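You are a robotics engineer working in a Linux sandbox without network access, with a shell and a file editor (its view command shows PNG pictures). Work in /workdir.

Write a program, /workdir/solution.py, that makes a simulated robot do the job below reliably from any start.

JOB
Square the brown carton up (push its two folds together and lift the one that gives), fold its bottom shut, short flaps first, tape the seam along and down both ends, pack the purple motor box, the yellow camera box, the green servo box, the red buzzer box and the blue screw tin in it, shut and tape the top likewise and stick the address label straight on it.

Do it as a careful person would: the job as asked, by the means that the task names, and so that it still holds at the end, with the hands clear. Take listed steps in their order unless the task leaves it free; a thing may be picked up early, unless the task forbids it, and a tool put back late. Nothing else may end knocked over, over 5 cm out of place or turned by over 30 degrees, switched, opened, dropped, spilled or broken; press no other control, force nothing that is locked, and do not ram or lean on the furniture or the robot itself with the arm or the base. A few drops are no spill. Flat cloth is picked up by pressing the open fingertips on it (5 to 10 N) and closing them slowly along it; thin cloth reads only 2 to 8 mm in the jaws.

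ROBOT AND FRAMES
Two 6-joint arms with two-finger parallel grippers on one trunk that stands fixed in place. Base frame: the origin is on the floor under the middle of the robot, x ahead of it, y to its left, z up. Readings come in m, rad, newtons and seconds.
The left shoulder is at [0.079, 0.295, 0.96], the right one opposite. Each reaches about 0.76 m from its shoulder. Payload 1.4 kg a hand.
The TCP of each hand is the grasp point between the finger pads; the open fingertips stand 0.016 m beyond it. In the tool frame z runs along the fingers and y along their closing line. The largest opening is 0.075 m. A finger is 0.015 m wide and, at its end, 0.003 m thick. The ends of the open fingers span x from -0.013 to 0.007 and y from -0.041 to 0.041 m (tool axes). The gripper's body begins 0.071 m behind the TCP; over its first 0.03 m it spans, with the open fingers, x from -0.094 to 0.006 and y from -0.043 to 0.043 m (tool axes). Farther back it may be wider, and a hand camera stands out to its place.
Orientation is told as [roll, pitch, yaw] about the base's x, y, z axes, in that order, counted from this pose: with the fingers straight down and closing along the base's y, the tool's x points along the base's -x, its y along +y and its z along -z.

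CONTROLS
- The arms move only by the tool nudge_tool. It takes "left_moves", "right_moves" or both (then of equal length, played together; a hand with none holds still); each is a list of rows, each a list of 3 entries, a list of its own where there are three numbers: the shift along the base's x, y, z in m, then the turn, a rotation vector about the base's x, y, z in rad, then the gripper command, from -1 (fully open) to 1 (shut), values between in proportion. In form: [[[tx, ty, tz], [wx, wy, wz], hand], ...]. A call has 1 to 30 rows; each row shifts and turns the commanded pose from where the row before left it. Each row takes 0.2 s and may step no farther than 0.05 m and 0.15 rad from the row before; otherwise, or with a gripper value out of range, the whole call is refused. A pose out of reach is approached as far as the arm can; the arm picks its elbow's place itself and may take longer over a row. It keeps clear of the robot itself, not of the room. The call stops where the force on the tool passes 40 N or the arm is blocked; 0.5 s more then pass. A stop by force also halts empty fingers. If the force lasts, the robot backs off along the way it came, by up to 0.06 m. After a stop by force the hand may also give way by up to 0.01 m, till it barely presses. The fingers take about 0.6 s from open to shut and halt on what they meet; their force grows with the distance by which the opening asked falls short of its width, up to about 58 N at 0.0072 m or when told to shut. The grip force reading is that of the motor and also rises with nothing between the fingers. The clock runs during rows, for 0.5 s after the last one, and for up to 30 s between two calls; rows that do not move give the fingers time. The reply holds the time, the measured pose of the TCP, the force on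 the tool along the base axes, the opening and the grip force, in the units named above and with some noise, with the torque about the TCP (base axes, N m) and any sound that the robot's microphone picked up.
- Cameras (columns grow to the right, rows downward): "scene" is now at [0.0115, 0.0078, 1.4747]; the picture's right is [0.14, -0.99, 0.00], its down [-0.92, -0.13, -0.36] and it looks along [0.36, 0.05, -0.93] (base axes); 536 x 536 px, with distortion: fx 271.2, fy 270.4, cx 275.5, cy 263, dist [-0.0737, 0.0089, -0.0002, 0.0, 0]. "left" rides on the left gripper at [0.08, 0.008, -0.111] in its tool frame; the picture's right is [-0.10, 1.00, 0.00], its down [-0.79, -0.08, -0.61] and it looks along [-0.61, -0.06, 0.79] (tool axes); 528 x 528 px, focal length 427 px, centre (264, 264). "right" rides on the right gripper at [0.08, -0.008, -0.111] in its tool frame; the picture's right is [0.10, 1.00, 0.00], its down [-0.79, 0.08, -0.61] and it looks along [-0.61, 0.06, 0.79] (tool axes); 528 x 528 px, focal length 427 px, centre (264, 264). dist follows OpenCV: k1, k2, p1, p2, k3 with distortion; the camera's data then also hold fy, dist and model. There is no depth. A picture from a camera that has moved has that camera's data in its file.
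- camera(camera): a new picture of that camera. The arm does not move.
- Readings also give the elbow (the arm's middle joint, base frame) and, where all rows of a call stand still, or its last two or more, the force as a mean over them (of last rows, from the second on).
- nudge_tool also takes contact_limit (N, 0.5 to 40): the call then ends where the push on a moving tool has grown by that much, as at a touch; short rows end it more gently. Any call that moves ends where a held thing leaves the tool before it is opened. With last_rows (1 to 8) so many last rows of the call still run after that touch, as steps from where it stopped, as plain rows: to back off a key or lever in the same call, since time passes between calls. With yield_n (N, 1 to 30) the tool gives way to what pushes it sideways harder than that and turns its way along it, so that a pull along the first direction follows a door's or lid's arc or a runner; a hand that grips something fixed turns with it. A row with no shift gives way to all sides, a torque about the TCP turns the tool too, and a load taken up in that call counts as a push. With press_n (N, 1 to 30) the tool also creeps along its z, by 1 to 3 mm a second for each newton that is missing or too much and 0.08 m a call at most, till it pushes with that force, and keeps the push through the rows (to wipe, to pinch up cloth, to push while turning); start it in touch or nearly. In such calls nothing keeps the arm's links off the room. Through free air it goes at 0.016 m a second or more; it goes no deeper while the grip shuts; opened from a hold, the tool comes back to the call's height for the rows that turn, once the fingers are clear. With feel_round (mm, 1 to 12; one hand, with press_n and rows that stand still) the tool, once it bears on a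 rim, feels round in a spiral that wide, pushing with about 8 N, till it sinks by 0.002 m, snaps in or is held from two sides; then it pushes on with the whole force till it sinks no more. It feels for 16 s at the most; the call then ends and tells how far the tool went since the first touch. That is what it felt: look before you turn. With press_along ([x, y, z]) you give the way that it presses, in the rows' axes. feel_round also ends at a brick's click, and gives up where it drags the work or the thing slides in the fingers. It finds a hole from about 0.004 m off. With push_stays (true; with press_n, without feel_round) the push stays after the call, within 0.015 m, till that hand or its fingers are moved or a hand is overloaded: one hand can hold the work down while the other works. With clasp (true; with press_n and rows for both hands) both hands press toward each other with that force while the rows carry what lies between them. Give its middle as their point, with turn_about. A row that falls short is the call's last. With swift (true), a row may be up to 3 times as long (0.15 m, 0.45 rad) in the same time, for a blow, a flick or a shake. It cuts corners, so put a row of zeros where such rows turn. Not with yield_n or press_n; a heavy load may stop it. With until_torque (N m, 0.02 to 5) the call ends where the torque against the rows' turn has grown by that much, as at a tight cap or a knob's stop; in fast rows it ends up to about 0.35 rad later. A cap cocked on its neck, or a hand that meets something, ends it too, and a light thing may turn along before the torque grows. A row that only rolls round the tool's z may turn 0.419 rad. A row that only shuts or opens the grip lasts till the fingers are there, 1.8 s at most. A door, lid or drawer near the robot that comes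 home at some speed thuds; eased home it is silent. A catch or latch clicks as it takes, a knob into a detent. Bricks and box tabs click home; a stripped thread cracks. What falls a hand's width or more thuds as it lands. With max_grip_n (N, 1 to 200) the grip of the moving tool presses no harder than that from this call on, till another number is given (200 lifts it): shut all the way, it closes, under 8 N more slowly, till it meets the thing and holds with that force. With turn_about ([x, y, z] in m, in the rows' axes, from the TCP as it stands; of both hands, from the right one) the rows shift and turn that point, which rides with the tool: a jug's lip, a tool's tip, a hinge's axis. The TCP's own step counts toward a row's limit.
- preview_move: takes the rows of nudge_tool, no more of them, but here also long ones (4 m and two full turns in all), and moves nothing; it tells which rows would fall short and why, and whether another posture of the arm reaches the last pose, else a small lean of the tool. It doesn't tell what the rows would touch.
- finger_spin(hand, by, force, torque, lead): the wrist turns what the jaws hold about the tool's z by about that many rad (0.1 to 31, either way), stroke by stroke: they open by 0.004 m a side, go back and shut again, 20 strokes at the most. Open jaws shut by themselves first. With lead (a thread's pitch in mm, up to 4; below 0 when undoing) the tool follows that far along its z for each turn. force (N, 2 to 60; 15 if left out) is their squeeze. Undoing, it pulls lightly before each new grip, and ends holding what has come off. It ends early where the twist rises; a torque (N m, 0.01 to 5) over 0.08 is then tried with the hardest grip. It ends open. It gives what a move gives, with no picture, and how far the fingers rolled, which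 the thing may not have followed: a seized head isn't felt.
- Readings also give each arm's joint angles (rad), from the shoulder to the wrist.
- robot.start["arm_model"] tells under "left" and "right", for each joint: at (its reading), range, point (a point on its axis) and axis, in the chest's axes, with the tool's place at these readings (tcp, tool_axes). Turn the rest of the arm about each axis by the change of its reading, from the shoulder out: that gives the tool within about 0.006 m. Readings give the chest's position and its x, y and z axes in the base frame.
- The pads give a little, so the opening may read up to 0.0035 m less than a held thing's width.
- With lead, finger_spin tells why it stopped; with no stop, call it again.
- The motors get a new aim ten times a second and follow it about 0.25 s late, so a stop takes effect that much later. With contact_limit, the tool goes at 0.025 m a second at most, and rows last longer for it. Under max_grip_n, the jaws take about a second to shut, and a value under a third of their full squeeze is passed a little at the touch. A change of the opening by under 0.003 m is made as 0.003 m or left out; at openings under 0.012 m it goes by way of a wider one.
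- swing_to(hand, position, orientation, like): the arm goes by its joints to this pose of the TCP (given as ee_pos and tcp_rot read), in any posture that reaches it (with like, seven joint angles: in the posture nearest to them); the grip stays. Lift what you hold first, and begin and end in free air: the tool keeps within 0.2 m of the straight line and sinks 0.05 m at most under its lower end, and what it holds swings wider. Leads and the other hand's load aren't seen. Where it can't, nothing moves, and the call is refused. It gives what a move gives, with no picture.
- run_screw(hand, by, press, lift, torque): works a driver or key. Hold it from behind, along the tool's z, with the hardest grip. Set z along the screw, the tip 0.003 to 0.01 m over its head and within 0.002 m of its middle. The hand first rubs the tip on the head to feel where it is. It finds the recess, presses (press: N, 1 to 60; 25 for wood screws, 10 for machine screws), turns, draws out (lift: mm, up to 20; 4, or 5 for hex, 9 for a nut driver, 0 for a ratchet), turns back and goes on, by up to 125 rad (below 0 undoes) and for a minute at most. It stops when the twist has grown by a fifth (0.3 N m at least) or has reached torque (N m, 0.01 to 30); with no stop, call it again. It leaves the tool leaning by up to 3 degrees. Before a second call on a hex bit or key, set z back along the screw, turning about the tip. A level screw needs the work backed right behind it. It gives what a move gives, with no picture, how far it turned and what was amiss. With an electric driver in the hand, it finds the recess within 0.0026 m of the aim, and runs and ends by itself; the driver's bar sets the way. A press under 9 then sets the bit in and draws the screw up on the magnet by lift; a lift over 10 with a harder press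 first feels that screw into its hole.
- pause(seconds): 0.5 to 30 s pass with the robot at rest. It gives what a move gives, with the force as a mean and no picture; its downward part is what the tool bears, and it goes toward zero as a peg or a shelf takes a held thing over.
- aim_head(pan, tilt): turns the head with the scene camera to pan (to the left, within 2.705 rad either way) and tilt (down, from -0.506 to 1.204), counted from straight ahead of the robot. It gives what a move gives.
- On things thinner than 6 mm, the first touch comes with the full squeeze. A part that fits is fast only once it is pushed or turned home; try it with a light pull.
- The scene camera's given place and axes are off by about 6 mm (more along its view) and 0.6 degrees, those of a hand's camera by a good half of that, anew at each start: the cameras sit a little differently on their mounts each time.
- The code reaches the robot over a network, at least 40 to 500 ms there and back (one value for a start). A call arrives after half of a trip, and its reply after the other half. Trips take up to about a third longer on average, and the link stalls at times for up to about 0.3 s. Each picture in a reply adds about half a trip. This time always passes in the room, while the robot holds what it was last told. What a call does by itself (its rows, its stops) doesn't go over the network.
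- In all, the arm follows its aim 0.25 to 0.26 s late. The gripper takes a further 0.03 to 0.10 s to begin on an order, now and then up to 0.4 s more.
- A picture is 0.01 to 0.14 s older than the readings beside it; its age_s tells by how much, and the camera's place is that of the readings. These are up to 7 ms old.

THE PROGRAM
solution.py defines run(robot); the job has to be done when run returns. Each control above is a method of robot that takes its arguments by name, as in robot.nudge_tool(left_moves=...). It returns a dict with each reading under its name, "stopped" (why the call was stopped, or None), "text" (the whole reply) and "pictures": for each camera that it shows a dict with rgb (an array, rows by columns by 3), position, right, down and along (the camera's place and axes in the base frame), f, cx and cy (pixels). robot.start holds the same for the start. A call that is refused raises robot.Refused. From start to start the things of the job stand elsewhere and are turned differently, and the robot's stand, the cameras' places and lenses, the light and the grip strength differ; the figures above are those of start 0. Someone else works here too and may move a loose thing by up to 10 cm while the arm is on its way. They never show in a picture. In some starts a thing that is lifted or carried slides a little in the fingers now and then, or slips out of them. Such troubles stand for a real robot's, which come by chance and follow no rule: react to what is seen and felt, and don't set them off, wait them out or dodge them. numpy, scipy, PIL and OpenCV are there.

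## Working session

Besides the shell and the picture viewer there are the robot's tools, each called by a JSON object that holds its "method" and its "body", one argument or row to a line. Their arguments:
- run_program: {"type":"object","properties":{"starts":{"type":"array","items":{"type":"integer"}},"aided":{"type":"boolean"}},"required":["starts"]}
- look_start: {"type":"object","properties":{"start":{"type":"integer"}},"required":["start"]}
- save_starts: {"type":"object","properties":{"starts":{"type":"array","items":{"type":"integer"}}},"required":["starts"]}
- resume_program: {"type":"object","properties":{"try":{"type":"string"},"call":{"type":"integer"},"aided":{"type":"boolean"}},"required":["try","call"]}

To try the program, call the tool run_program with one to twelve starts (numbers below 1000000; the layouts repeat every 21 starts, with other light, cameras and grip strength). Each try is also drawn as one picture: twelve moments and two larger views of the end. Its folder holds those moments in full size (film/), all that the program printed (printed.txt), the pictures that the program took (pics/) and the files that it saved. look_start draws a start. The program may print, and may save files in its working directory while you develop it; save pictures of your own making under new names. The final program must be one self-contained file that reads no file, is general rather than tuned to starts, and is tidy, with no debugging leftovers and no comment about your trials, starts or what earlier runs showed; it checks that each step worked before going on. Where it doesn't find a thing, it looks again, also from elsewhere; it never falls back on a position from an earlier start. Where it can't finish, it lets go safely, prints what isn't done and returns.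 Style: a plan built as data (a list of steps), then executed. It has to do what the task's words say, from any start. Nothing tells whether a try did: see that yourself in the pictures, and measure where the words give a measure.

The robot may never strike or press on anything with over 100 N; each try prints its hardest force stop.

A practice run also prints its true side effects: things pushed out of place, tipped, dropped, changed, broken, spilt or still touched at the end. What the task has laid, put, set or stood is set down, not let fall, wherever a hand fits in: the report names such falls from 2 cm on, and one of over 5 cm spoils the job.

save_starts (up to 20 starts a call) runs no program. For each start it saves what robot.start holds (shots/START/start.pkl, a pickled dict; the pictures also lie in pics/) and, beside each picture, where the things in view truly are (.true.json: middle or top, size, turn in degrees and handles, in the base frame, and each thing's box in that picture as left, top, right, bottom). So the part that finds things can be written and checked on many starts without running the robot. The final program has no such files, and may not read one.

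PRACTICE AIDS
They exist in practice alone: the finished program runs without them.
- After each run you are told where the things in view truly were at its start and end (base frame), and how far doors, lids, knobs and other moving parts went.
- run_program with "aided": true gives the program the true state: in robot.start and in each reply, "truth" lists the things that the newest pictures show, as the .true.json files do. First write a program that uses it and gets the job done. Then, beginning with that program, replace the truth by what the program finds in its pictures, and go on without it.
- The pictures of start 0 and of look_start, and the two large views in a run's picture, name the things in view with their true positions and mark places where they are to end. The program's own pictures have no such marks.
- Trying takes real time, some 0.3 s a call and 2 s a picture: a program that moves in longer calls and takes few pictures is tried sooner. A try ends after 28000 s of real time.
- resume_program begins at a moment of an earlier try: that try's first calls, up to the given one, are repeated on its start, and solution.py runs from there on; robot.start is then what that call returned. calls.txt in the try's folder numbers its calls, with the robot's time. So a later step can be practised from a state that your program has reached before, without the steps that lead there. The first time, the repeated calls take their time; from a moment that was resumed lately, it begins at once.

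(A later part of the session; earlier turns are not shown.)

```bash
cd /workdir && wc -l src/*.py && cat src/a_*.py src/b_*.py src/c_*.py
```

```text
   169 src/a_geometry.py
   218 src/b_arms.py
   154 src/c_rig.py
   241 src/d_pictures.py
   222 src/e_things.py
   121 src/f_world.py
   309 src/g_cell.py
   219 src/h_opening.py
   248 src/i_folding.py
   189 src/j_packing.py
   323 src/k_taping.py
    87 src/l_label.py
    77 src/y_plan.py
  2577 total
"""Square up, tape, pack, shut and label a carton with two arms.

The program first calibrates arms and cameras against the things on the table, then works through PLAN (at the end
of the file). Things are found by fitting their outlines in the pictures, hand poses are picked by a search over
reach and clearance, and every step is checked before the next one begins.

Lengths are in m, angles of things in degrees, joint angles in rad. A pose is (position, rotation matrix); a
waypoint may carry the opening of the jaws as a third entry.
"""
import copy
import functools
import itertools
from collections import namedtuple

import cv2
import numpy as np
from scipy.spatial.transform import Rotation

X, Y, Z = np.eye(3)
TABLE = 0.74
SIDE = {'left': 1, 'right': -1}
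OTHER = {'left': 'right', 'right': 'left'}

Box = namedtuple('Box', 'centre axes half')


class Trouble(Exception):
    """A step did not work out."""


def require(condition, message):
    if not condition:
        raise Trouble(message)


# ---------------------------------------------------------------------------------------------------------------------
# Geometry (all functions take stacks of vectors and matrices as well)
# ---------------------------------------------------------------------------------------------------------------------

def vec(*parts):
    return np.array(parts, float)


def norm(v):
    return np.linalg.norm(v, axis=-1)


def unit(v):
    v = np.asarray(v, float)
    return v / norm(v)[..., None]


def level(v, z=0.0):
    """The same place at another height."""
    return v * vec(1, 1, 0) + Z * z


def sin(degrees):
    return np.sin(np.radians(degrees))


def cos(degrees):
    return np.cos(np.radians(degrees))


def tan(degrees):
    return np.tan(np.radians(degrees))


def wrap(degrees, period=360):
    return (degrees + period / 2) % period - period / 2


def times(amounts, direction):
    return np.asarray(amounts, float)[..., None] * direction


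def heading(degrees):
    return times(cos(degrees), X) + times(sin(degrees), Y)


def bearing(v):
    return np.degrees(np.arctan2(v[..., 1], v[..., 0]))


def spin(rotvec):
    rotvec = np.asarray(rotvec, float)
    return Rotation.from_rotvec(rotvec.reshape(-1, 3)).as_matrix().reshape(rotvec.shape + (3,))


def unspin(R):
    return Rotation.from_matrix(R).as_rotvec()


def about(axis, degrees):
    return spin(times(np.radians(degrees), axis))


def axial(index, radians):
    """Rotation about the x, y or z axis."""
    i, j = (index + 1) % 3, (index + 2) % 3
    R = np.zeros(np.shape(radians) + (3, 3))
    R[..., index, index] = 1
    R[..., i, i] = R[..., j, j] = np.cos(radians)
    R[..., j, i] = np.sin(radians)
    R[..., i, j] = -R[..., j, i]
    return R


def yawed(degrees):
    return axial(2, np.radians(degrees))


def apply(R, v):
    return (R @ np.asarray(v, float)[..., None])[..., 0]


def tool(z, x):
    """Tool axes with the fingers along z and the camera side towards x."""
    z, x = np.broadcast_arrays(unit(z), x)
    x = unit(x - times((x * z).sum(-1), z))
    return np.stack([x, np.cross(z, x), z], -1)


def leaning(direction, degrees):
    """Downwards, tipped towards a level direction."""
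    return times(tan(degrees), direction) - Z


def at(point, R, spot):
    """The pose that brings a spot of the tool to a point."""
    return point - apply(R, spot), R


def shifted(pose, shift):
    return (pose[0] + shift,) + tuple(pose[1:])


def grid(*ranges):
    """All combinations of the ranges, as one array for each."""
    return np.array(list(itertools.product(*ranges)), float).T


def options(*ranges):
    """The same as columns, to be broadcast against the waypoints of a move."""
    return grid(*ranges)[..., None]


def joined(*ball_sets):
    """Several sets of balls (centres, radii) as one."""
    return (np.concatenate([centres.reshape(-1, 3) for centres, _ in ball_sets]),
            np.concatenate([np.broadcast_to(radii, centres.shape[:-1]).ravel() for centres, radii in ball_sets]))


def ball_gap(centres, radii, other_centres, other_radii):
    """Least distance between two sets of balls."""
    squares = ((centres ** 2).sum(-1)[..., None] + (other_centres ** 2).sum(-1)[..., None, :]
               - 2 * centres @ np.swapaxes(other_centres, -1, -2))
    return (np.sqrt(np.maximum(squares, 0)) - radii[:, None] - other_radii).min((-1, -2))


def box_gaps(centres, radii, boxes):
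    """Least distance of a set of balls (..., balls, 3) from each box."""
    gaps = []
    for centre, axes, half in boxes:
        d = np.abs((centres - centre) @ axes) - half
        gaps.append((norm(np.maximum(d, 0)) + np.minimum(d.max(-1), 0) - radii).min(-1))
    return np.stack(gaps, -1)


# ---------------------------------------------------------------------------------------------------------------------
# The arms: kinematics with their errors, a ball model for clearances, and routes
# ---------------------------------------------------------------------------------------------------------------------

DOWN = np.diag([-1.0, 1.0, -1.0])
FLANGE = np.array([[0, 0, 1.0], [0, 1, 0], [-1, 0, 0]])
JOINT_LOW = vec(-2.583, -1.536, 0.035, -1.536, 0.035, -2.059)
JOINT_HIGH = vec(3.019, 2.059, 3.054, 1.536, 3.107, 2.059)
JOINT_LEVER = vec(0.45, 0.4, 0.35, 0.25, 0.2, 0.12)
JOINT_GIVE = 1 / vec(400, 700, 340, 11, 11.5, 12)       # rad per N m that a joint trails its command
JOINT_SAG = vec(0, 0.75, 0.6, 7, 6, 0) / 1000           # rad per N m that the readings do not show
JOINT_PLAY = vec(0, 0, 0, 2.2, 2.2, 0) / 1000
UPPER_ARM, FOREARM, FOREARM_BEND = 0.264, np.hypot(0.245, 0.06), np.arctan2(0.06, 0.245)
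LINK_WEIGHTS = 9.81 * vec(1.2, 0.9, 0.4, 0.4, 0.7)
OPEN = 0.075
TIP = vec(-0.003, 0, 0.016)                             # middle of the shut fingers' end


def hand_balls(opening):
    """Rows of (x, y, z, radius) in the tool frame."""
    balls = []
    profile = ((0.012, -0.009, 0.003), (0, -0.018, 0.005), (-0.015, -0.032, 0.007), (-0.03, -0.046, 0.008),
               (-0.045, -0.062, 0.009), (-0.062, -0.083, 0.011))
    for side, (z, back, r) in itertools.product((-1, 1), profile):
        for x in np.linspace(back, 0.006 - r, 2 + int(-back / 0.025)):
            balls.append((x, side * (opening / 2 + 0.9 * r), z, r + 0.001))
    balls += [(x, y, -0.086, 0.016) for x in (-0.079, -0.044, -0.009) for y in (-0.028, 0, 0.028)]
    balls += [(-0.044, 0, z, 0.031) for z in (-0.12, -0.15, -0.18)]
    balls += [(x, 0, -0.128, 0.007) for x in (0, 0.02, 0.04, 0.06)]
    balls += [(x, y, z, 0.017) for x, z in ((0.08, -0.128), (0.096, -0.116)) for y in (-0.01, 0.01)]
    return np.array(balls)


class Arm:
    """One arm. Its errors are: shift and turn of its foot, joint offsets, extra sag, and its camera's mount."""

    USUAL_ERRORS = np.r_[4, 1, -2, 0, -8, np.zeros(19)] / 1000
    ERROR_SPREAD = vec(10, 3, 3, 4, 8, 4, 10, 10, 10, 35, 25, 40, 0.01, 0.5, 1, 2, 3, 0.01, 2, 2, 5, 5, 5, 5) / 1000

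    def __init__(self, name):
        self.name, self.side = name, SIDE[name]
        self.home = vec(0.06, 0.3 * self.side, 0.96)
        self.payload = (0.0, np.zeros(3))               # weight in N and its place in the tool frame
        self.set_errors(np.zeros(24))

    def set_errors(self, errors):
        self.errors = errors
        self.foot, self.stand = self.home + errors[:3], spin(errors[3:6])
        self.offsets, self.sag, self.mount = errors[6:12], JOINT_SAG + errors[12:18], errors[18:]

    def joints(self, p, R):
        """Joint angles for a pose; NaN where it is out of reach."""
        p, R = (p - self.foot) @ self.stand, self.stand.T @ R
        wrist = p - 0.1663 * R[..., 2] - 0.044 * R[..., 0]
        azimuth = np.arctan2(wrist[..., 1], wrist[..., 0])
        M = axial(2, -azimuth) @ R @ FLANGE.T
        pitch, roll = np.arctan2(-M[..., 2, 0], M[..., 0, 0]), np.arctan2(-M[..., 1, 2], M[..., 1, 1])
        yaw = np.arcsin(np.clip(M[..., 1, 0], -1, 1))
        r = norm(wrist[..., :2]) - 0.02 - 0.074 * np.cos(pitch)
        z = wrist[..., 2] + 0.074 * np.sin(pitch)
        c = (r * r + z * z - UPPER_ARM ** 2 - FOREARM ** 2) / (2 * UPPER_ARM * FOREARM)
        bend = np.arccos(np.where(np.abs(c) <= 1, c, np.nan))
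        lift = np.arctan2(r, z) - np.arctan2(FOREARM * np.sin(bend), UPPER_ARM + FOREARM * np.cos(bend))
        elbow = bend + FOREARM_BEND
        return np.stack([-self.side * azimuth, lift, elbow, pitch - lift - elbow + np.pi / 2,
                         np.pi / 2 + self.side * yaw, -self.side * roll], -1)

    def chain(self, q):
        """A point on each joint axis, the axes, and the tool's pose."""
        s = self.side
        R1 = self.stand @ axial(2, -s * q[..., 0])
        R2 = R1 @ axial(1, q[..., 1])
        R3 = R2 @ axial(1, q[..., 2] - np.pi / 2)
        R4 = R3 @ axial(1, q[..., 3])
        R6 = R4 @ axial(2, s * (q[..., 4] - np.pi / 2)) @ axial(0, -s * q[..., 5])
        shoulder = self.foot + 0.02 * R1[..., 0]
        elbow = shoulder + UPPER_ARM * R2[..., 2]
        wrist = elbow + R3 @ vec(0.245, 0, 0.06)
        knuckle = wrist + 0.074 * R4[..., 0]
        points = np.stack([0 * shoulder + self.foot, shoulder, elbow, wrist, knuckle, knuckle], -2)
        axes = np.stack([-s * R1[..., 2], R1[..., 1], R1[..., 1], R1[..., 1], s * R4[..., 2], -s * R6[..., 0]], -2)
        return points, axes, knuckle + R6 @ vec(0.1663, 0, -0.044), R6 @ FLANGE

    def pose(self, q):
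        return self.chain(q)[2:]

    @staticmethod
    def margin(q):
        """How far (rad) a posture is from the nearest joint limit or from the stretched elbow."""
        room = np.minimum(np.minimum(q - JOINT_LOW, JOINT_HIGH - q).min(-1), q[..., 2] - FOREARM_BEND - 0.2)
        return np.nan_to_num(room, nan=-9.0)

    def reach(self, pose):
        return self.margin(self.joints(*pose[:2]))

    def torques(self, q, spot, force):
        """Joint torques from a force on a spot of the tool."""
        points, axes, p, R = self.chain(q)
        return (np.cross(p + R @ spot - points, force) * axes).sum(-1)

    def slack(self, q):
        """True joint angles minus their readings."""
        points, axes, p, R = self.chain(q)
        places = np.array([points[1:3].mean(0), points[2:4].mean(0), points[3], points[4],
                           p + R @ vec(-0.044, 0, -0.12), p + R @ self.payload[1]])
        weights = times(np.r_[LINK_WEIGHTS, self.payload[0]], -Z)
        moments = np.cross(places - points[:, None], weights)
        load = (np.einsum('jlk,jk->jl', moments, axes) * np.triu(np.ones((6, 6)), -1)).sum(1)
        return self.offsets + self.sag * load + JOINT_PLAY * np.tanh(load / 0.05)

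    def carried(self, pose, q, change):
        """Where a pose that rides with the tool goes when the joints change."""
        (p0, R0), (p1, R1) = self.pose(q), self.pose(q + change)
        D = R1 @ R0.T
        return p1 + D @ (pose[0] - p0), D @ pose[1]

    def true_pose(self, reading, q, noise=0.0):
        placed = self.foot + self.stand @ (reading[0] - self.home), self.stand @ reading[1]
        return self.carried(placed, q, self.slack(q) + noise)

    def reading_for(self, pose, q):
        p, R = self.carried(pose, q, -self.slack(q))
        return self.home + (p - self.foot) @ self.stand, self.stand.T @ R

    def pressing(self, pose, force, spot=TIP):
        """The command under which the tool rests at a pose while the world pushes a spot of it with a force."""
        q = self.joints(*pose[:2])
        require(np.isfinite(q).all(), 'a pose is out of reach')
        return self.pose(q - JOINT_GIVE * self.torques(q, spot, force)) + tuple(pose[2:])

    def balls(self, q, hand):
        """Centres and radii of balls that cover the arm and the given balls of the hand."""
        points, axes, p, R = self.chain(q)
        shoulder, elbow, wrist, knuckle = (points[..., i, :] for i in range(1, 5))
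        crook = elbow + 0.052 * (wrist - elbow) + 0.212 * np.cross(wrist - elbow, axes[..., 2, :])
        arm = [shoulder + (elbow - shoulder) * u for u in (0.4, 0.7, 1)]
        arm += [crook + (wrist - crook) * u for u in np.linspace(0, 1, 5)]
        arm += [knuckle, knuckle + 0.055 * self.side * axes[..., 4, :]]
        centres = np.concatenate([np.stack(arm, -2), p[..., None, :] + hand[:, :3] @ np.swapaxes(R, -1, -2)], -2)
        return centres, np.r_[[0.042] * 3, [0.036] * 7, hand[:, 3]]

    def hide_in(self, picture, q, opening):
        """Marks the part of a picture that the arm covers."""
        hand = hand_balls(opening)
        centres, radii = self.balls(q, hand)
        x, y, z = np.pad(hand[:, :3], ((10, 0), (0, 0)), constant_values=np.nan).T
        parts = [(z > -0.07) & (y > 0), (z > -0.07) & (y < 0), (z < -0.05) & (z > -0.1)]
        if picture.name != self.name:
            parts += [slice(0, 3), slice(2, 4), slice(3, 8), slice(7, 10), (z < -0.07) & (x < 0),
                      (z < -0.1) & (x >= 0), np.r_[8, 9, np.flatnonzero(z < -0.14)]]
        for part in parts:
            picture.hide(centres[part], radii[part] + (0.003 if picture.name == self.name else 0.007))

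    def gaps(self, q, hand, boxes, other=None):
        """Clearance from each box and, last, from the balls of the other arm."""
        centres, radii = self.balls(q, hand)
        gaps = box_gaps(centres, radii, boxes)
        if other is None:
            return gaps
        return np.concatenate([gaps, ball_gap(centres, radii, *other)[..., None] - 0.015], -1)

    def route(self, start, goal, hand, boxes, other):
        """Postures that lead from start to goal past all obstacles (two random trees, then short cuts)."""
        need = np.minimum(0.03, self.gaps(np.array([start, goal]), hand, boxes, other).min(0) - 0.004)
        rng = np.random.default_rng(0)

        def free(a, b):
            between = np.linspace(a, b, 2 + int(norm((a - b) * JOINT_LEVER) / 0.012))
            return (self.gaps(between, hand, boxes, other) >= need).all()

        def grow(tree, target, stride):
            branch = tree[np.argmin(norm((np.array([b[-1] for b in tree]) - target) * JOINT_LEVER))]
            way = target - branch[-1]
            end = branch[-1] + way * min(1, stride / max(norm(way * JOINT_LEVER), 1e-9))
            if free(branch[-1], end):
                tree.append(branch + [end])
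                return True
            return False

        low = np.maximum(JOINT_LOW + 0.08, np.minimum(start, goal) - 0.7)
        high = np.minimum(JOINT_HIGH - 0.04, np.maximum(start, goal) + 0.7)
        low[2] = max(low[2], FOREARM_BEND + 0.25)
        if free(start, goal):
            return [start, goal]
        trees = [[start]], [[goal]]
        for i in range(4000):
            one, two = trees[i % 2], trees[1 - i % 2]
            if grow(one, rng.uniform(low, high), rng.choice([0.02, 0.05, 0.12])) and grow(two, one[-1][-1], 9):
                break
        else:
            raise Trouble(f'the {self.name} arm has no free way')
        path = trees[0][-1] + trees[1][-1][-2::-1]
        for _ in range(80):
            i, j = sorted(rng.integers(0, len(path) - 1, 2))
            a, b = (path[k] + (path[k + 1] - path[k]) * rng.random() for k in (i, j))
            if i < j and free(a, b):
                path = path[:i + 1] + [a, b] + path[j + 1:]
        i = 0
        while i < len(path) - 2:
            if free(path[i], path[i + 2]):
                del path[i + 1]
            else:
                i += 1
        return path

    def poses_along(self, path, step):
        """Tool poses along a path of postures, close enough to follow it."""
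        poses = []
        for a, b in zip(path, path[1:]):
            for count in itertools.count(2):
                p, R = self.pose(np.linspace(a, b, count))
                turns = unspin(R[1:] @ np.swapaxes(R[:-1], 1, 2))
                if norm(np.diff(p, axis=0)).max() <= step and norm(turns).max() <= 0.11:
                    break
            poses += list(zip(p[1:], R[1:]))
        return poses


# ---------------------------------------------------------------------------------------------------------------------
# The robot: moves and pictures in the calibrated frame
# ---------------------------------------------------------------------------------------------------------------------

class Rig:
    """Sends moves to the robot and keeps track of what each hand was last told."""

    def __init__(self, robot):
        self.robot, self.reply, self.sounds = robot, dict(robot.start), []
        self.arms = {hand: Arm(hand) for hand in SIDE}
        self.head_mount = np.zeros(6)
        self.width = {hand: self.opening(hand) for hand in SIDE}
        self.aim, self.order, self.eye, self.fresh = {}, {}, {}, {}
        for hand in SIDE:
            self.take_over(hand)
            (p, R), camera = self.read_pose(hand), Picture(hand, robot.start['pictures'][hand], None)
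            self.eye[hand] = (camera.p - p) @ R, R.T @ camera.R

    def call(self, control, **arguments):
        reply = getattr(self.robot, control)(**arguments)
        self.reply.update(reply)
        if control != 'camera':
            self.fresh.clear()
        self.sounds += [str(value) for key, value in reply.items() if 'heard' in key]
        return reply

    def opening(self, hand):
        return self.reply[hand + '_opening']

    def read_joints(self, hand):
        return np.delete(self.reply[hand + '_joint angles'], 2)

    def read_pose(self, hand):
        turn = Rotation.from_euler('xyz', self.reply[hand + '_tcp_rot']).as_matrix()
        return np.array(self.reply[hand + '_ee_pos']), turn @ DOWN

    def joints(self, hand):
        return self.read_joints(hand) + self.arms[hand].slack(self.read_joints(hand))

    def pose(self, hand):
        return self.arms[hand].true_pose(self.read_pose(hand), self.read_joints(hand))

    def place_of(self, hand, spot=TIP):
        p, R = self.pose(hand)
        return p + R @ spot

    def take_over(self, hand):
        """After a stop the command is where the hand stands."""
        self.aim[hand], self.order[hand] = self.pose(hand), self.read_pose(hand)

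    def renew_aim(self, hand):
        """After a change to the arm's model the same order means another aim."""
        self.aim[hand] = self.arms[hand].true_pose(self.order[hand], self.read_joints(hand))

    def picture(self, name):
        """A camera's picture; it is taken anew once the robot has moved."""
        if name not in self.fresh:
            self.fresh[name] = self.call('camera', camera=name)['pictures'][name]
        picture = self.placed(Picture(name, self.fresh[name], None if name == 'scene' else self.read_joints(name)))
        for hand, arm in self.arms.items():
            arm.hide_in(picture, self.joints(hand), self.opening(hand))
        return picture

    def placed(self, picture, noise=0.0):
        """Gives a picture the true place of its camera."""
        (p, R), mount = picture.reading, self.head_mount
        if picture.name != 'scene':
            arm = self.arms[picture.name]
            (p, R), mount = arm.true_pose((p, R), picture.joints, noise), arm.mount
        picture.p, picture.R = p + R @ mount[:3], R @ spin(mount[3:])
        return picture

    def track(self, ways, step, turn):
        """Cuts the hands' lists of waypoints into equally many short steps."""
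        now = {hand: self.aim[hand] + (self.width[hand],) for hand in ways}
        track = {hand: [] for hand in ways}
        for i in range(max(map(len, ways.values()))):
            legs = {}
            for hand, way in ways.items():
                goal, (p, R, width) = way[min(i, len(way) - 1)], now[hand]
                require(np.isfinite(goal[0]).all(), 'a pose is out of reach')
                legs[hand] = goal[0] - p, unspin(goal[1] @ R.T), goal[2] if len(goal) > 2 else width
            count = int(max(max(norm(d) / step, norm(w) / turn) for d, w, _ in legs.values()) - 1e-6) + 1
            for hand, (d, w, width) in legs.items():
                for _ in range(count):
                    now[hand] = now[hand][0] + d / count, spin(w / count) @ now[hand][1], width
                    track[hand].append(now[hand])
        return track

    def move(self, ways, step=0.035, turn=0.12, hold=0, **options):
        """Moves one or both hands along straight lines through waypoints. Returns why it stopped short, if it did."""
        track = self.track({hand: way if isinstance(way, list) else [way] for hand, way in ways.items()}, step, turn)
        rows, orders = {hand: [] for hand in ways}, {hand: [] for hand in ways}
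        for hand, arm in ((hand, self.arms[hand]) for hand in ways):
            track[hand] += track[hand][-1:] * hold
            last, order = self.aim[hand], self.order[hand]
            for goal in track[hand]:
                new = order
                if norm(goal[0] - last[0]) + np.abs(goal[1] - last[1]).max() > 1e-7:
                    q = arm.joints(*goal[:2])
                    new = arm.reading_for(goal, q if np.isfinite(q).all() else self.joints(hand))
                rows[hand].append([(new[0] - order[0]).tolist(), unspin(new[1] @ order[1].T).round(9).tolist(),
                                   float(np.clip(1 - 2 * goal[2] / OPEN, -1, 1))])
                orders[hand].append(new)
                last, order = goal, new
        count = len(next(iter(rows.values())))
        for first in range(0, count, 30):
            end = min(first + 30, count)
            reply = self.call('nudge_tool', **{hand + '_moves': rows[hand][first:end] for hand in ways}, **options)
            short = any('out of reach' in key for key in reply)
            for hand in ways:
                self.aim[hand], self.width[hand] = track[hand][end - 1][:2], track[hand][end - 1][2]
                self.order[hand] = orders[hand][end - 1]
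                if reply['stopped'] or short:
                    self.take_over(hand)
            if reply['stopped'] or short:
                return reply['stopped'] or 'cut short, out of reach'
        return None

    def go(self, ways, **options):
        stopped = self.move(ways, **options)
        require(not stopped, f'a move was {stopped}')

    def nudge(self, hand, shift, **options):
        return self.move({hand: shifted(self.aim[hand], shift)}, **options)

    def jaws(self, hand, width, **options):
        self.move({hand: self.aim[hand] + (width,)}, hold=3, **options)
        return self.opening(hand)


class Servo:
    """Moves hands in short calls and learns from each by how much the soft joints leave them behind."""

    def __init__(self, rig, limit=0.025):
        self.rig, self.limit = rig, limit
        self.lead = {hand: np.zeros(3) for hand in SIDE}
        self.miss = {hand: np.zeros(3) for hand in SIDE}

    def go(self, goals, step=0.008, **options):
        stopped = self.rig.move({hand: shifted(goal, self.lead[hand]) for hand, goal in goals.items()}, step, **options)
        require(not stopped or 'left the tool' in stopped, f'a move was {stopped}')
        for hand, goal in goals.items():
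            self.miss[hand] = self.rig.pose(hand)[0] - goal[0]
            self.lead[hand] = np.clip(self.lead[hand] - 0.8 * self.miss[hand] * (not stopped), -self.limit, self.limit)

    def follow(self, hand, way, step=0.015):
        for pose in way:
            self.go({hand: pose}, step)

    def worst(self):
        return max(norm(miss) for miss in self.miss.values())
```

```bash
cd /workdir && cat src/f_*.py src/g_*.py
```

```text
# ---------------------------------------------------------------------------------------------------------------------
# Finding the things, and calibrating arms and cameras against them
# ---------------------------------------------------------------------------------------------------------------------

BENCH, BOARD, CARTON, GUN, FEEDER = 'table', 'board', 'brown carton', 'tape gun', 'label feeder'
BODY = [Box(vec(0, 0, 0.79), np.eye(3), vec(0.165, 0.42, 0.108)), Box(vec(0, 0, 1.2), np.eye(3), vec(0.06, 0.05, 0.4))]
GOOD_MATCH = 0.3


class World:
    """What is known of the things that stand on the table."""

    def __init__(self, things=()):
        self.things = dict(things)

    def __getitem__(self, name):
        return self.things[name]

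    def having(self, changes):
        return World({name: thing for name, thing in {**self.things, **changes}.items() if thing})

    def boxes(self, *left_out):
        boxes = [box for name, thing in self.things.items() if name not in left_out for box in thing.boxes()]
        return BODY + boxes + ([self[BENCH].neighbour()] if BENCH in self.things else [])

    def screens(self, *left_out):
        """The solids that may hide something."""
        return [solid._replace(colour=None) for name, thing in self.things.items()
                if name not in left_out + (BENCH,) for solid in thing.solids()]

    def refine(self, name, thing, pictures, scale=1.0):
        """Fits the place of a thing that is about where it is thought to be."""
        screens = self.screens(name)
        result = fit(lambda place: (thing.changed(place=place).solids() + screens, pictures),
                     thing.place, thing.doubt * scale)
        return thing.changed(place=result.values), result

    def patches(self, name, thing, picture):
        """Middle and direction of the patches on the table that have a thing's colour and about its area."""
        step, z = 0.004, TABLE + thing.height + thing.mark[2]
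        points = np.stack(np.broadcast_arrays(*np.ogrid[0.18:1.1:step, -0.66:0.66:step], z), -1)
        mask = sample(picture.likeness(thing.colour) * picture.clear, picture.project(points)) > 0.45
        if BENCH in self.things:
            mask &= self[BENCH].room(points) > (0.004 if thing.colour == 'card' else -0.015)
        for solid in self.screens(name, CARTON):
            mask[mask] = np.isinf(entry(solid.corners, picture.p, points[mask] - picture.p))
        mask = cv2.morphologyEx(mask.astype(np.uint8), cv2.MORPH_CLOSE, np.ones((3, 3)))
        mask = cv2.morphologyEx(mask, cv2.MORPH_OPEN, np.ones((3, 3)))
        _, labels, stats, _ = cv2.connectedComponentsWithStats(mask)
        misfit = np.abs(np.log(stats[1:, cv2.CC_STAT_AREA] * step ** 2 / thing.area))
        for index in np.argsort(misfit)[:min(3, (misfit < 1.5).sum())]:
            middle, (a, b), angle = cv2.minAreaRect((points[labels == index + 1][:, :2] * 1000).astype(np.float32))
            yield vec(*middle, 0) / 1000, angle + 90 * (b > a)

    def search(self, name, thing, pictures):
        """Tries a thing on all patches of its colour. Returns it at the best place, or None."""
        best, score = None, 0.7 * GOOD_MATCH
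        for picture in pictures:
            for middle, long_side in self.patches(name, thing, picture):
                for yaw in thing.yaws(long_side):
                    place = np.r_[(middle - yawed(yaw) @ thing.mark)[:2], yaw]
                    found, result = self.refine(name, thing.changed(place=place), pictures, 1.5)
                    merit = result.match * min(1, result.seen + 0.4) * found.credit(picture)
                    if merit > score:
                        best, score = found, merit
        return best and self.refine(name, best, pictures, 0.5)[0]

    def survey(self, pictures):
        """Looks for all that has not been found yet. Returns the names still missing."""
        wanted = {BENCH: Bench(), BOARD: Board(), CARTON: Carton(), GUN: Gun(), FEEDER: Feeder()}
        wanted.update({name: Item(name) for name in (PURPLE, YELLOW, GREEN, TIN, RED)})
        for name, thing in wanted.items():
            if name not in self.things and (found := self.search(name, thing, pictures)):
                self.things[name] = found
        return [name for name in wanted if name not in self.things]


def calibrate(rig, world, pictures):
    """Fits the errors of head and arms, the places of the things and the joints' play in each picture (the first one
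    is the head's) to the outlines: coarsely arm by arm, then picture by picture, and at last all together."""
    names = [name for name in world.things if name not in (BENCH, BOARD)]
    parts = [(np.zeros(6), vec(6, 6, 9, 10, 10, 10) / 1000)] + [(Arm.USUAL_ERRORS, Arm.ERROR_SPREAD)] * 2
    parts += [(np.zeros(6), np.full(6, 0.002))] * len(pictures[1:])
    parts += [(world[name].place, vec(0.02, 0.02, 10)) for name in names]
    expected, spread = (np.concatenate(column) for column in zip(*parts))
    slots = np.split(np.arange(len(expected)), np.cumsum([len(part[0]) for part in parts]))
    plays, places, values = slots[2:2 + len(pictures)], slots[2 + len(pictures):], expected.copy()

    @functools.lru_cache(64)
    def solids(name, *place):
        return world[name].changed(place=vec(*place)).solids()

    def stage(values, shown):
        rig.head_mount = values[slots[0]]
        for arm, slot in zip(rig.arms.values(), slots[1:]):
            arm.set_errors(values[slot])
        return ([solid for name, slot in zip(names, places) for solid in solids(name, *values[slot])],
                [rig.placed(pictures[i], values[plays[i]]) for i in shown])

    def fit_some(slot, shown, widths, *rounds):
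        def partial(some):
            values[slot] = some
            return stage(values, shown)
        result = fit(partial, values[slot], widths, *rounds)
        values[slot] = result.values
        return result.match

    for hand, slot in zip(rig.arms, slots[1:]):
        shown, coarse = [i for i, picture in enumerate(pictures) if picture.name == hand], [0, 1, 2, 4, *range(6, 12)]
        fit_some(slot[coarse], shown, 1.2 * spread[slot[coarse]] + 0.005, (1, 0.4, 0.2), (3,))
    matches = [fit_some(plays[i], [i], np.full(6, 0.02), (1, 0.4), (3, 2)) for i in range(1, len(pictures))]
    shown = [0] + [i + 1 for i, match in enumerate(matches) if match > GOOD_MATCH]
    result = fit(lambda values: stage(values, shown), expected, spread * 0.5, (), (3, 2, 1.2), values)
    stage(result.values, shown)
    for name, slot in zip(names, places):
        world[name].place = result.values[slot]
    for hand in SIDE:
        rig.renew_aim(hand)
    return result.match, min(sum(pictures[i].name == hand for i in shown) for hand in SIDE)


# ---------------------------------------------------------------------------------------------------------------------
# The work cell: choosing poses, travelling and looking
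# ---------------------------------------------------------------------------------------------------------------------

Choice = namedtuple('Choice', 'score hand index way blockers swept')
NO_LOAD = np.zeros((0, 4))
HEAD_TILT = 1.0
PARKED = {hand: (vec(0.33, 0.42 * side, 1.05), about(Y, -25) @ DOWN) for hand, side in SIDE.items()}


class InTheWay(Trouble):
    """Some of the things to be packed stand where a move needs room."""

    def __init__(self, names, swept):
        super().__init__('no room because of the ' + ' and the '.join(names))
        self.names, self.swept = names, swept


class Moved(Trouble):
    """A thing is no longer where the move was planned for."""


def best_of(*choices):
    """The best of some choices, provided that it is possible and nothing stands in its way."""
    best = max(choices, key=lambda choice: choice.score)
    require(best.way, 'no pose of the hand has the reach and the room')
    if best.blockers:
        raise InTheWay(best.blockers, best.swept)
    return best


class Cell:
    def __init__(self, robot):
        self.rig, self.world = Rig(robot), World()
        self.load = dict.fromkeys(SIDE, NO_LOAD)        # balls of what each hand carries, in its tool frame
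        self.padding = 0.025                            # added to the hands until the arms are calibrated
        self.held = {}                                  # the thing to be packed that a hand carries
        self.grip = self.gun_home = self.gun_rest = None
        self.lost = set()                               # things that are not where they were last seen
        self.stuck = set()                              # things that could not be set aside

    @property
    def carton(self):
        return self.world[CARTON]

    def expect(self, name, **changes):
        self.world.things[name] = self.world[name].changed(**changes)

    def hand(self, hand, width=None):
        fingers = hand_balls(self.rig.width[hand] if width is None else width)
        return np.vstack([fingers, self.load[hand]]) + vec(0, 0, 0, self.padding)

    def arm_balls(self, hand):
        return self.rig.arms[hand].balls(self.rig.joints(hand), self.hand(hand))

    def items(self, *left_out):
        """The things that can be set aside."""
        return [name for name in self.world.things if name in SIZES and name not in (*left_out, *self.stuck)]

    def choose(self, hand, poses, width, cost=0.0, skip=(), extra=(), other=None, room=0.012, load=NO_LOAD):
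        """Picks from poses (options by waypoints) the option with the most reach and room and the least cost.
        skip names things that may be touched; extra boxes and the other arm's balls may not."""
        arm, items, balls = self.rig.arms[hand], self.items(*skip), np.vstack([self.hand(hand, width), load])
        p, R = poses[0], np.broadcast_to(poses[1], poses[0].shape + (3,))
        q = arm.joints(p, R)
        margin = arm.margin(q).min(1)
        hope = np.where(margin > 0.03, np.minimum(margin, 0.25) - np.ravel(cost), -np.inf)
        boxes = [self.world[name].boxes()[0] for name in items] + self.world.boxes(*skip, *items) + list(extra)
        score, index, order = -np.inf, None, np.argsort(-hope)
        for some in np.split(order, range(30, len(order), 30)):
            if not len(some := some[hope[some] > score]):
                break
            gaps = arm.gaps(q[some], balls, boxes, other).min(1)
            blocked = gaps[:, :len(items)] < 0.003
            tightest = np.minimum(np.where(blocked, 1, gaps[:, :len(items)]).min(1, initial=room),
                                  gaps[:, len(items):].min(1))
            scores = np.where(tightest > 0.001, hope[some] - 0.3 * (1 - tightest / room) - blocked.sum(1), -np.inf)
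            if scores.max() > score:
                score, index, blockers = scores.max(), some[scores.argmax()], blocked[scores.argmax()]
        if index is None:
            return Choice(score, hand, None, [], [], None)
        return Choice(score, hand, index, list(zip(p[index], R[index])), list(itertools.compress(items, blockers)),
                      joined(arm.balls(q[index], balls)))

    def need_room(self, needed, wanted=None):
        """Makes sure that no thing to be packed stands within the needed balls nor, if it can be helped, the wanted."""
        def within(balls, names):
            return [name for name in names if name in self.world.things
                    and box_gaps(*balls, self.world[name].boxes()).min() < 0]

        require(not within(needed, self.stuck), 'there is no room')
        both = joined(needed, wanted or needed)
        if names := within(both, self.items()):
            raise InTheWay(names, both)

    def way_to(self, hand, pose, width):
        """Waypoints that lead a hand to a pose through free air."""
        rig, arm = self.rig, self.rig.arms[hand]
        width = rig.width[hand] if width is None else width
        start, goal = arm.joints(*rig.aim[hand]), arm.joints(*pose[:2])
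        require(arm.margin(goal) > 0, 'a pose is out of reach')
        path = arm.route(start if arm.margin(start) > -0.2 else rig.joints(hand), goal,
                         self.hand(hand, max(width, rig.width[hand])), self.world.boxes(), self.arm_balls(OTHER[hand]))
        return [pose + (width,) for pose in arm.poses_along(path, 0.025 if len(self.load[hand]) else 0.038)]

    def travel(self, hand, pose, width=None):
        self.rig.go({hand: self.way_to(hand, pose, width)}, step=0.04, hold=1)

    def travel_both(self, poses, widths=(None, None)):
        """Moves the hands together where they keep apart that way, else one after the other."""
        ways = {hand: self.way_to(hand, pose, width) for (hand, pose), width in zip(poses.items(), widths)}
        rows, balls = np.arange(max(map(len, ways.values()))), []
        for hand, way in ways.items():
            arm, (p, R, _) = self.rig.arms[hand], map(np.array, zip(*way))
            balls += arm.balls(arm.joints(p, R)[np.minimum(rows, len(way) - 1)], self.hand(hand, OPEN))
        apart = ball_gap(*balls)
        if apart.min() > min(0.07, apart[0] - 0.005, apart[-1] - 0.005) > 0.02:
            self.rig.go(ways, step=0.04, hold=1)
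        else:
            for (hand, pose), width in zip(poses.items(), widths):
                self.travel(hand, pose, width)

    def park(self, *hands):
        """Takes hands out of the way and out of the head's view."""
        poses = {hand: PARKED[hand] for hand in hands or SIDE if not self.parked(hand)}
        if len(poses) == 2:
            self.travel_both(poses)
        elif poses:
            self.travel(*poses.popitem())

    def parked(self, hand):
        return norm(self.rig.aim[hand][0] - PARKED[hand][0]) < 0.03

    def pictures(self, *cameras):
        pictures = [self.rig.picture(camera) for camera in cameras]
        for picture, hand in itertools.product(pictures, SIDE):
            p, R = self.rig.pose(hand)
            for ball in self.load[hand]:
                picture.hide((p + R @ ball[:3])[None], ball[3:] + 0.005)
        return pictures

    def view(self, hand, target, direction, distance):
        """A picture of a point from the hand's camera, taken from about a direction and distance."""
        rng, (spot, axes), arm = np.random.default_rng(0), self.rig.eye[hand], self.rig.arms[hand]
        along = unit(unit(direction) + rng.normal(0, 0.3, (3000, 3)) * rng.random((3000, 1)))
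        far = distance * np.exp(rng.normal(0, 0.12, 3000))
        R = tool(along, rng.normal(size=(3000, 3))) @ about(X, -12) @ axes.T
        p, R = at(target - times(far, along), R, spot)
        cost = (np.arccos(np.minimum(along @ unit(direction), 1)) + np.abs(np.log(far / distance))
                + 0.4 * np.nan_to_num(norm((arm.joints(p, R) - self.rig.joints(hand)) * JOINT_LEVER)))
        choice = self.choose(hand, (p[:, None], R[:, None]), None, cost, other=self.arm_balls(OTHER[hand]), room=0.05)
        require(choice.way and not choice.blockers, 'the hand finds no place to look from')
        self.travel(hand, choice.way[0])
        return self.pictures(hand)[0]

    def other_views(self):
        """Pictures of the table from ever other places."""
        self.park()
        yield self.pictures('scene')
        for pan in (0.3, -0.3):
            self.rig.call('aim_head', pan=pan, tilt=HEAD_TILT + 0.1)
            pictures = self.pictures('scene')
            self.rig.call('aim_head', pan=0, tilt=HEAD_TILT)
            yield pictures
        for y, hand in itertools.product((0.27, 0.08), SIDE):
            picture = self.view(hand, vec(0.5, y * SIDE[hand], TABLE), leaning(X, 15), 0.36)
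            self.park(hand)
            yield [picture]

    def search(self, name, pictures):
        if found := self.world.search(name, self.world[name], pictures):
            self.world.things[name] = found
            self.lost.discard(name)

    def look(self, *names):
        """Looks at the table afresh. The named things are searched for until they are found."""
        self.park()
        pictures = self.pictures('scene')
        for name in [name for name in self.world.things if name not in (BENCH, BOARD)]:
            thing, result = self.world.refine(name, self.world[name], pictures)
            if result.seen > 0.35 and result.match > GOOD_MATCH:
                self.world.things[name] = thing
                self.lost.discard(name)
            elif result.seen > 0.35 or name in self.lost:
                self.lost.add(name)
                self.search(name, pictures)
        views = self.other_views()
        while lost := sorted(self.lost & set(names)):
            require(pictures := next(views, None), f'the {lost[0]} is nowhere to be seen')
            for name in lost:
                self.search(name, pictures)
        self.park()

    def confirm(self, name, way, *cameras):
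        """A last look before the hand closes in. Returns the waypoints, shifted along with the thing."""
        before, pictures = self.world[name], self.pictures(*cameras)
        after, result = self.world.refine(name, before, pictures)
        if result.seen < 0.25:
            return way
        if result.match < GOOD_MATCH:
            self.lost.add(name)
            self.search(name, pictures)
            raise Moved(f'the {name} is not where it was')
        if getattr(before, 'round', False):
            after.place[2] = before.place[2]
        self.world.things[name] = after
        if norm(after.place[:2] - before.place[:2]) > 0.012:
            raise Moved(f'the {name} has been shifted')
        (p0, R0), (p1, R1) = before.pose(), after.pose()
        return [(p1 + R1 @ R0.T @ (pose[0] - p0), R1 @ R0.T @ pose[1]) + tuple(pose[2:]) for pose in way]

    def measure_carton(self, pictures, place=1.0, skew=0.0, flaps=0.0):
        """Fits the carton's place, skew and upper flaps, each within some doubt. Returns how well it matches."""
        carton, screens = self.carton, self.world.screens(CARTON)
        expected = np.r_[carton.place, carton.skew, carton.flaps[1]]
        spread = np.r_[carton.doubt * place, skew, np.broadcast_to(flaps, 4)]

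        def shaped(some):
            values = expected.copy()
            values[spread > 0] = some
            return carton.changed(place=values[:3], skew=values[3], flaps=np.array([carton.flaps[0], values[4:]]))

        result = fit(lambda some: (shaped(some).solids() + screens, pictures), expected[spread > 0],
                     spread[spread > 0], (1, 0.5, 0.25))
        if result.match > GOOD_MATCH:
            self.world.things[CARTON] = shaped(result.values)
        return result.match

    def see_carton(self, place=2.0, skew=0.0, flaps=0.0):
        """Parks the arms and measures the carton, which has to be in about the expected state."""
        self.park()
        pictures = self.pictures('scene')
        if self.measure_carton(pictures, place, skew, flaps) <= GOOD_MATCH:
            self.look(CARTON)
            require(self.measure_carton(pictures, place, skew, flaps) > GOOD_MATCH, 'the carton is not as expected')
        return pictures[0]

    def recognise(self, *states):
        """Looks which of some states the carton is in."""
        self.park()
        pictures = self.pictures('scene')
        states = [self.world.refine(CARTON, state, pictures, 3)[0] for state in states]
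        self.world.things[CARTON] = max(states, key=lambda state: agreement(state.solids(), pictures[0]))

    def flap_pair(self):
        """The indices of the flaps to the left and right."""
        return [self.carton.side(Y * SIDE[hand])[0] for hand in SIDE]

    def see_flap_pair(self):
        """Measures the carton and returns the angles of the flaps to its left and right, whatever they are."""
        picture = self.see_carton(skew=3, flaps=4)
        for side in self.flap_pair():
            angles = np.arange(-60, 141, 6)
            merits = [agreement(self.carton.with_flap(side, angle).solids(), picture) for angle in angles]
            self.carton.flaps[1, side] = angles[np.argmax(merits - np.abs(angles - self.carton.flaps[1, side]) / 15)]
        self.measure_carton([picture], 0.5, 2, 4)
        return self.carton.flaps[1, self.flap_pair()]

    def expect_flap_pair(self, angle):
        self.carton.flaps[1, self.flap_pair()] = angle


def calibration_poses(cell, hand, count):
    """Postures, as different as can be, in which the hand's camera sees much of the things."""
    rng, arm, (spot, axes) = np.random.default_rng(0), cell.rig.arms[hand], cell.rig.eye[hand]
    marks = [thing.pose()[0] for name, thing in cell.world.things.items() if name not in (BENCH, BOARD, CARTON)] * 2
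    marks = np.array(marks + [plate.centre for plate in cell.carton.boxes()[6:]])
    p = rng.uniform((0.26, -0.12, 0.87), (0.56, 0.42, 1.02), (30000, 3)) * vec(1, SIDE[hand], 1)
    R = tool(level(rng.normal(0, 0.6, p.shape), -1), rng.normal(size=p.shape))
    rays = marks - (p + R @ spot)[:, None]
    x, y, depth = np.moveaxis(rays @ (R @ axes), 2, 0)
    in_view = (np.abs(x) < 0.55 * depth) & (y > -0.55 * depth) & (y < np.where(np.abs(x) < 0.18 * depth, 0.2, -0.15) * depth)
    shown = (in_view & (depth < 0.5) & (unit(rays)[..., 2] < -0.45)).sum(1)
    q = arm.joints(p, R)
    good = np.flatnonzero((arm.margin(q) > 0.15) & (shown >= 5))
    good = good[arm.gaps(q[good], cell.hand(hand, OPEN), cell.world.boxes()).min(1) > 0.035]
    picks = [good[shown[good].argmax()]]
    while len(picks) < count:
        novelty = norm((q[good, None] - q[picks]) * vec(1, 1, 1, 1, 1, 0.6)).min(1)
        picks.append(good[np.argmax(novelty * np.sqrt(np.minimum(shown[good], 10)))])
    now = cell.rig.joints(hand)
    while picks:
        picks.sort(key=lambda i: -norm((q[i] - now) * JOINT_LEVER))
        now = q[picks.pop()]
        yield arm.pose(now)


def get_ready(cell):
    """Finds all things and calibrates the robot against them."""
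    rig = cell.rig
    rig.call('aim_head', pan=0, tilt=HEAD_TILT)
    cell.world = World()
    for pictures in cell.other_views():
        if not (missing := cell.world.survey(pictures)):
            break
    require(not missing, 'not found: ' + ', '.join(missing))
    pictures = cell.pictures('scene')
    for hand in SIDE:
        for pose in calibration_poses(cell, hand, 9):
            cell.travel(hand, pose, OPEN)
            pictures += cell.pictures(hand)
        cell.park(hand)
    match, count = calibrate(rig, cell.world, pictures)
    require(match > GOOD_MATCH and count >= 6, 'the pictures of the hands do not agree')
    cell.padding = 0.0
    for name in (BENCH, BOARD):
        cell.world.things[name] = cell.world.refine(name, cell.world[name], pictures[:1])[0]
```

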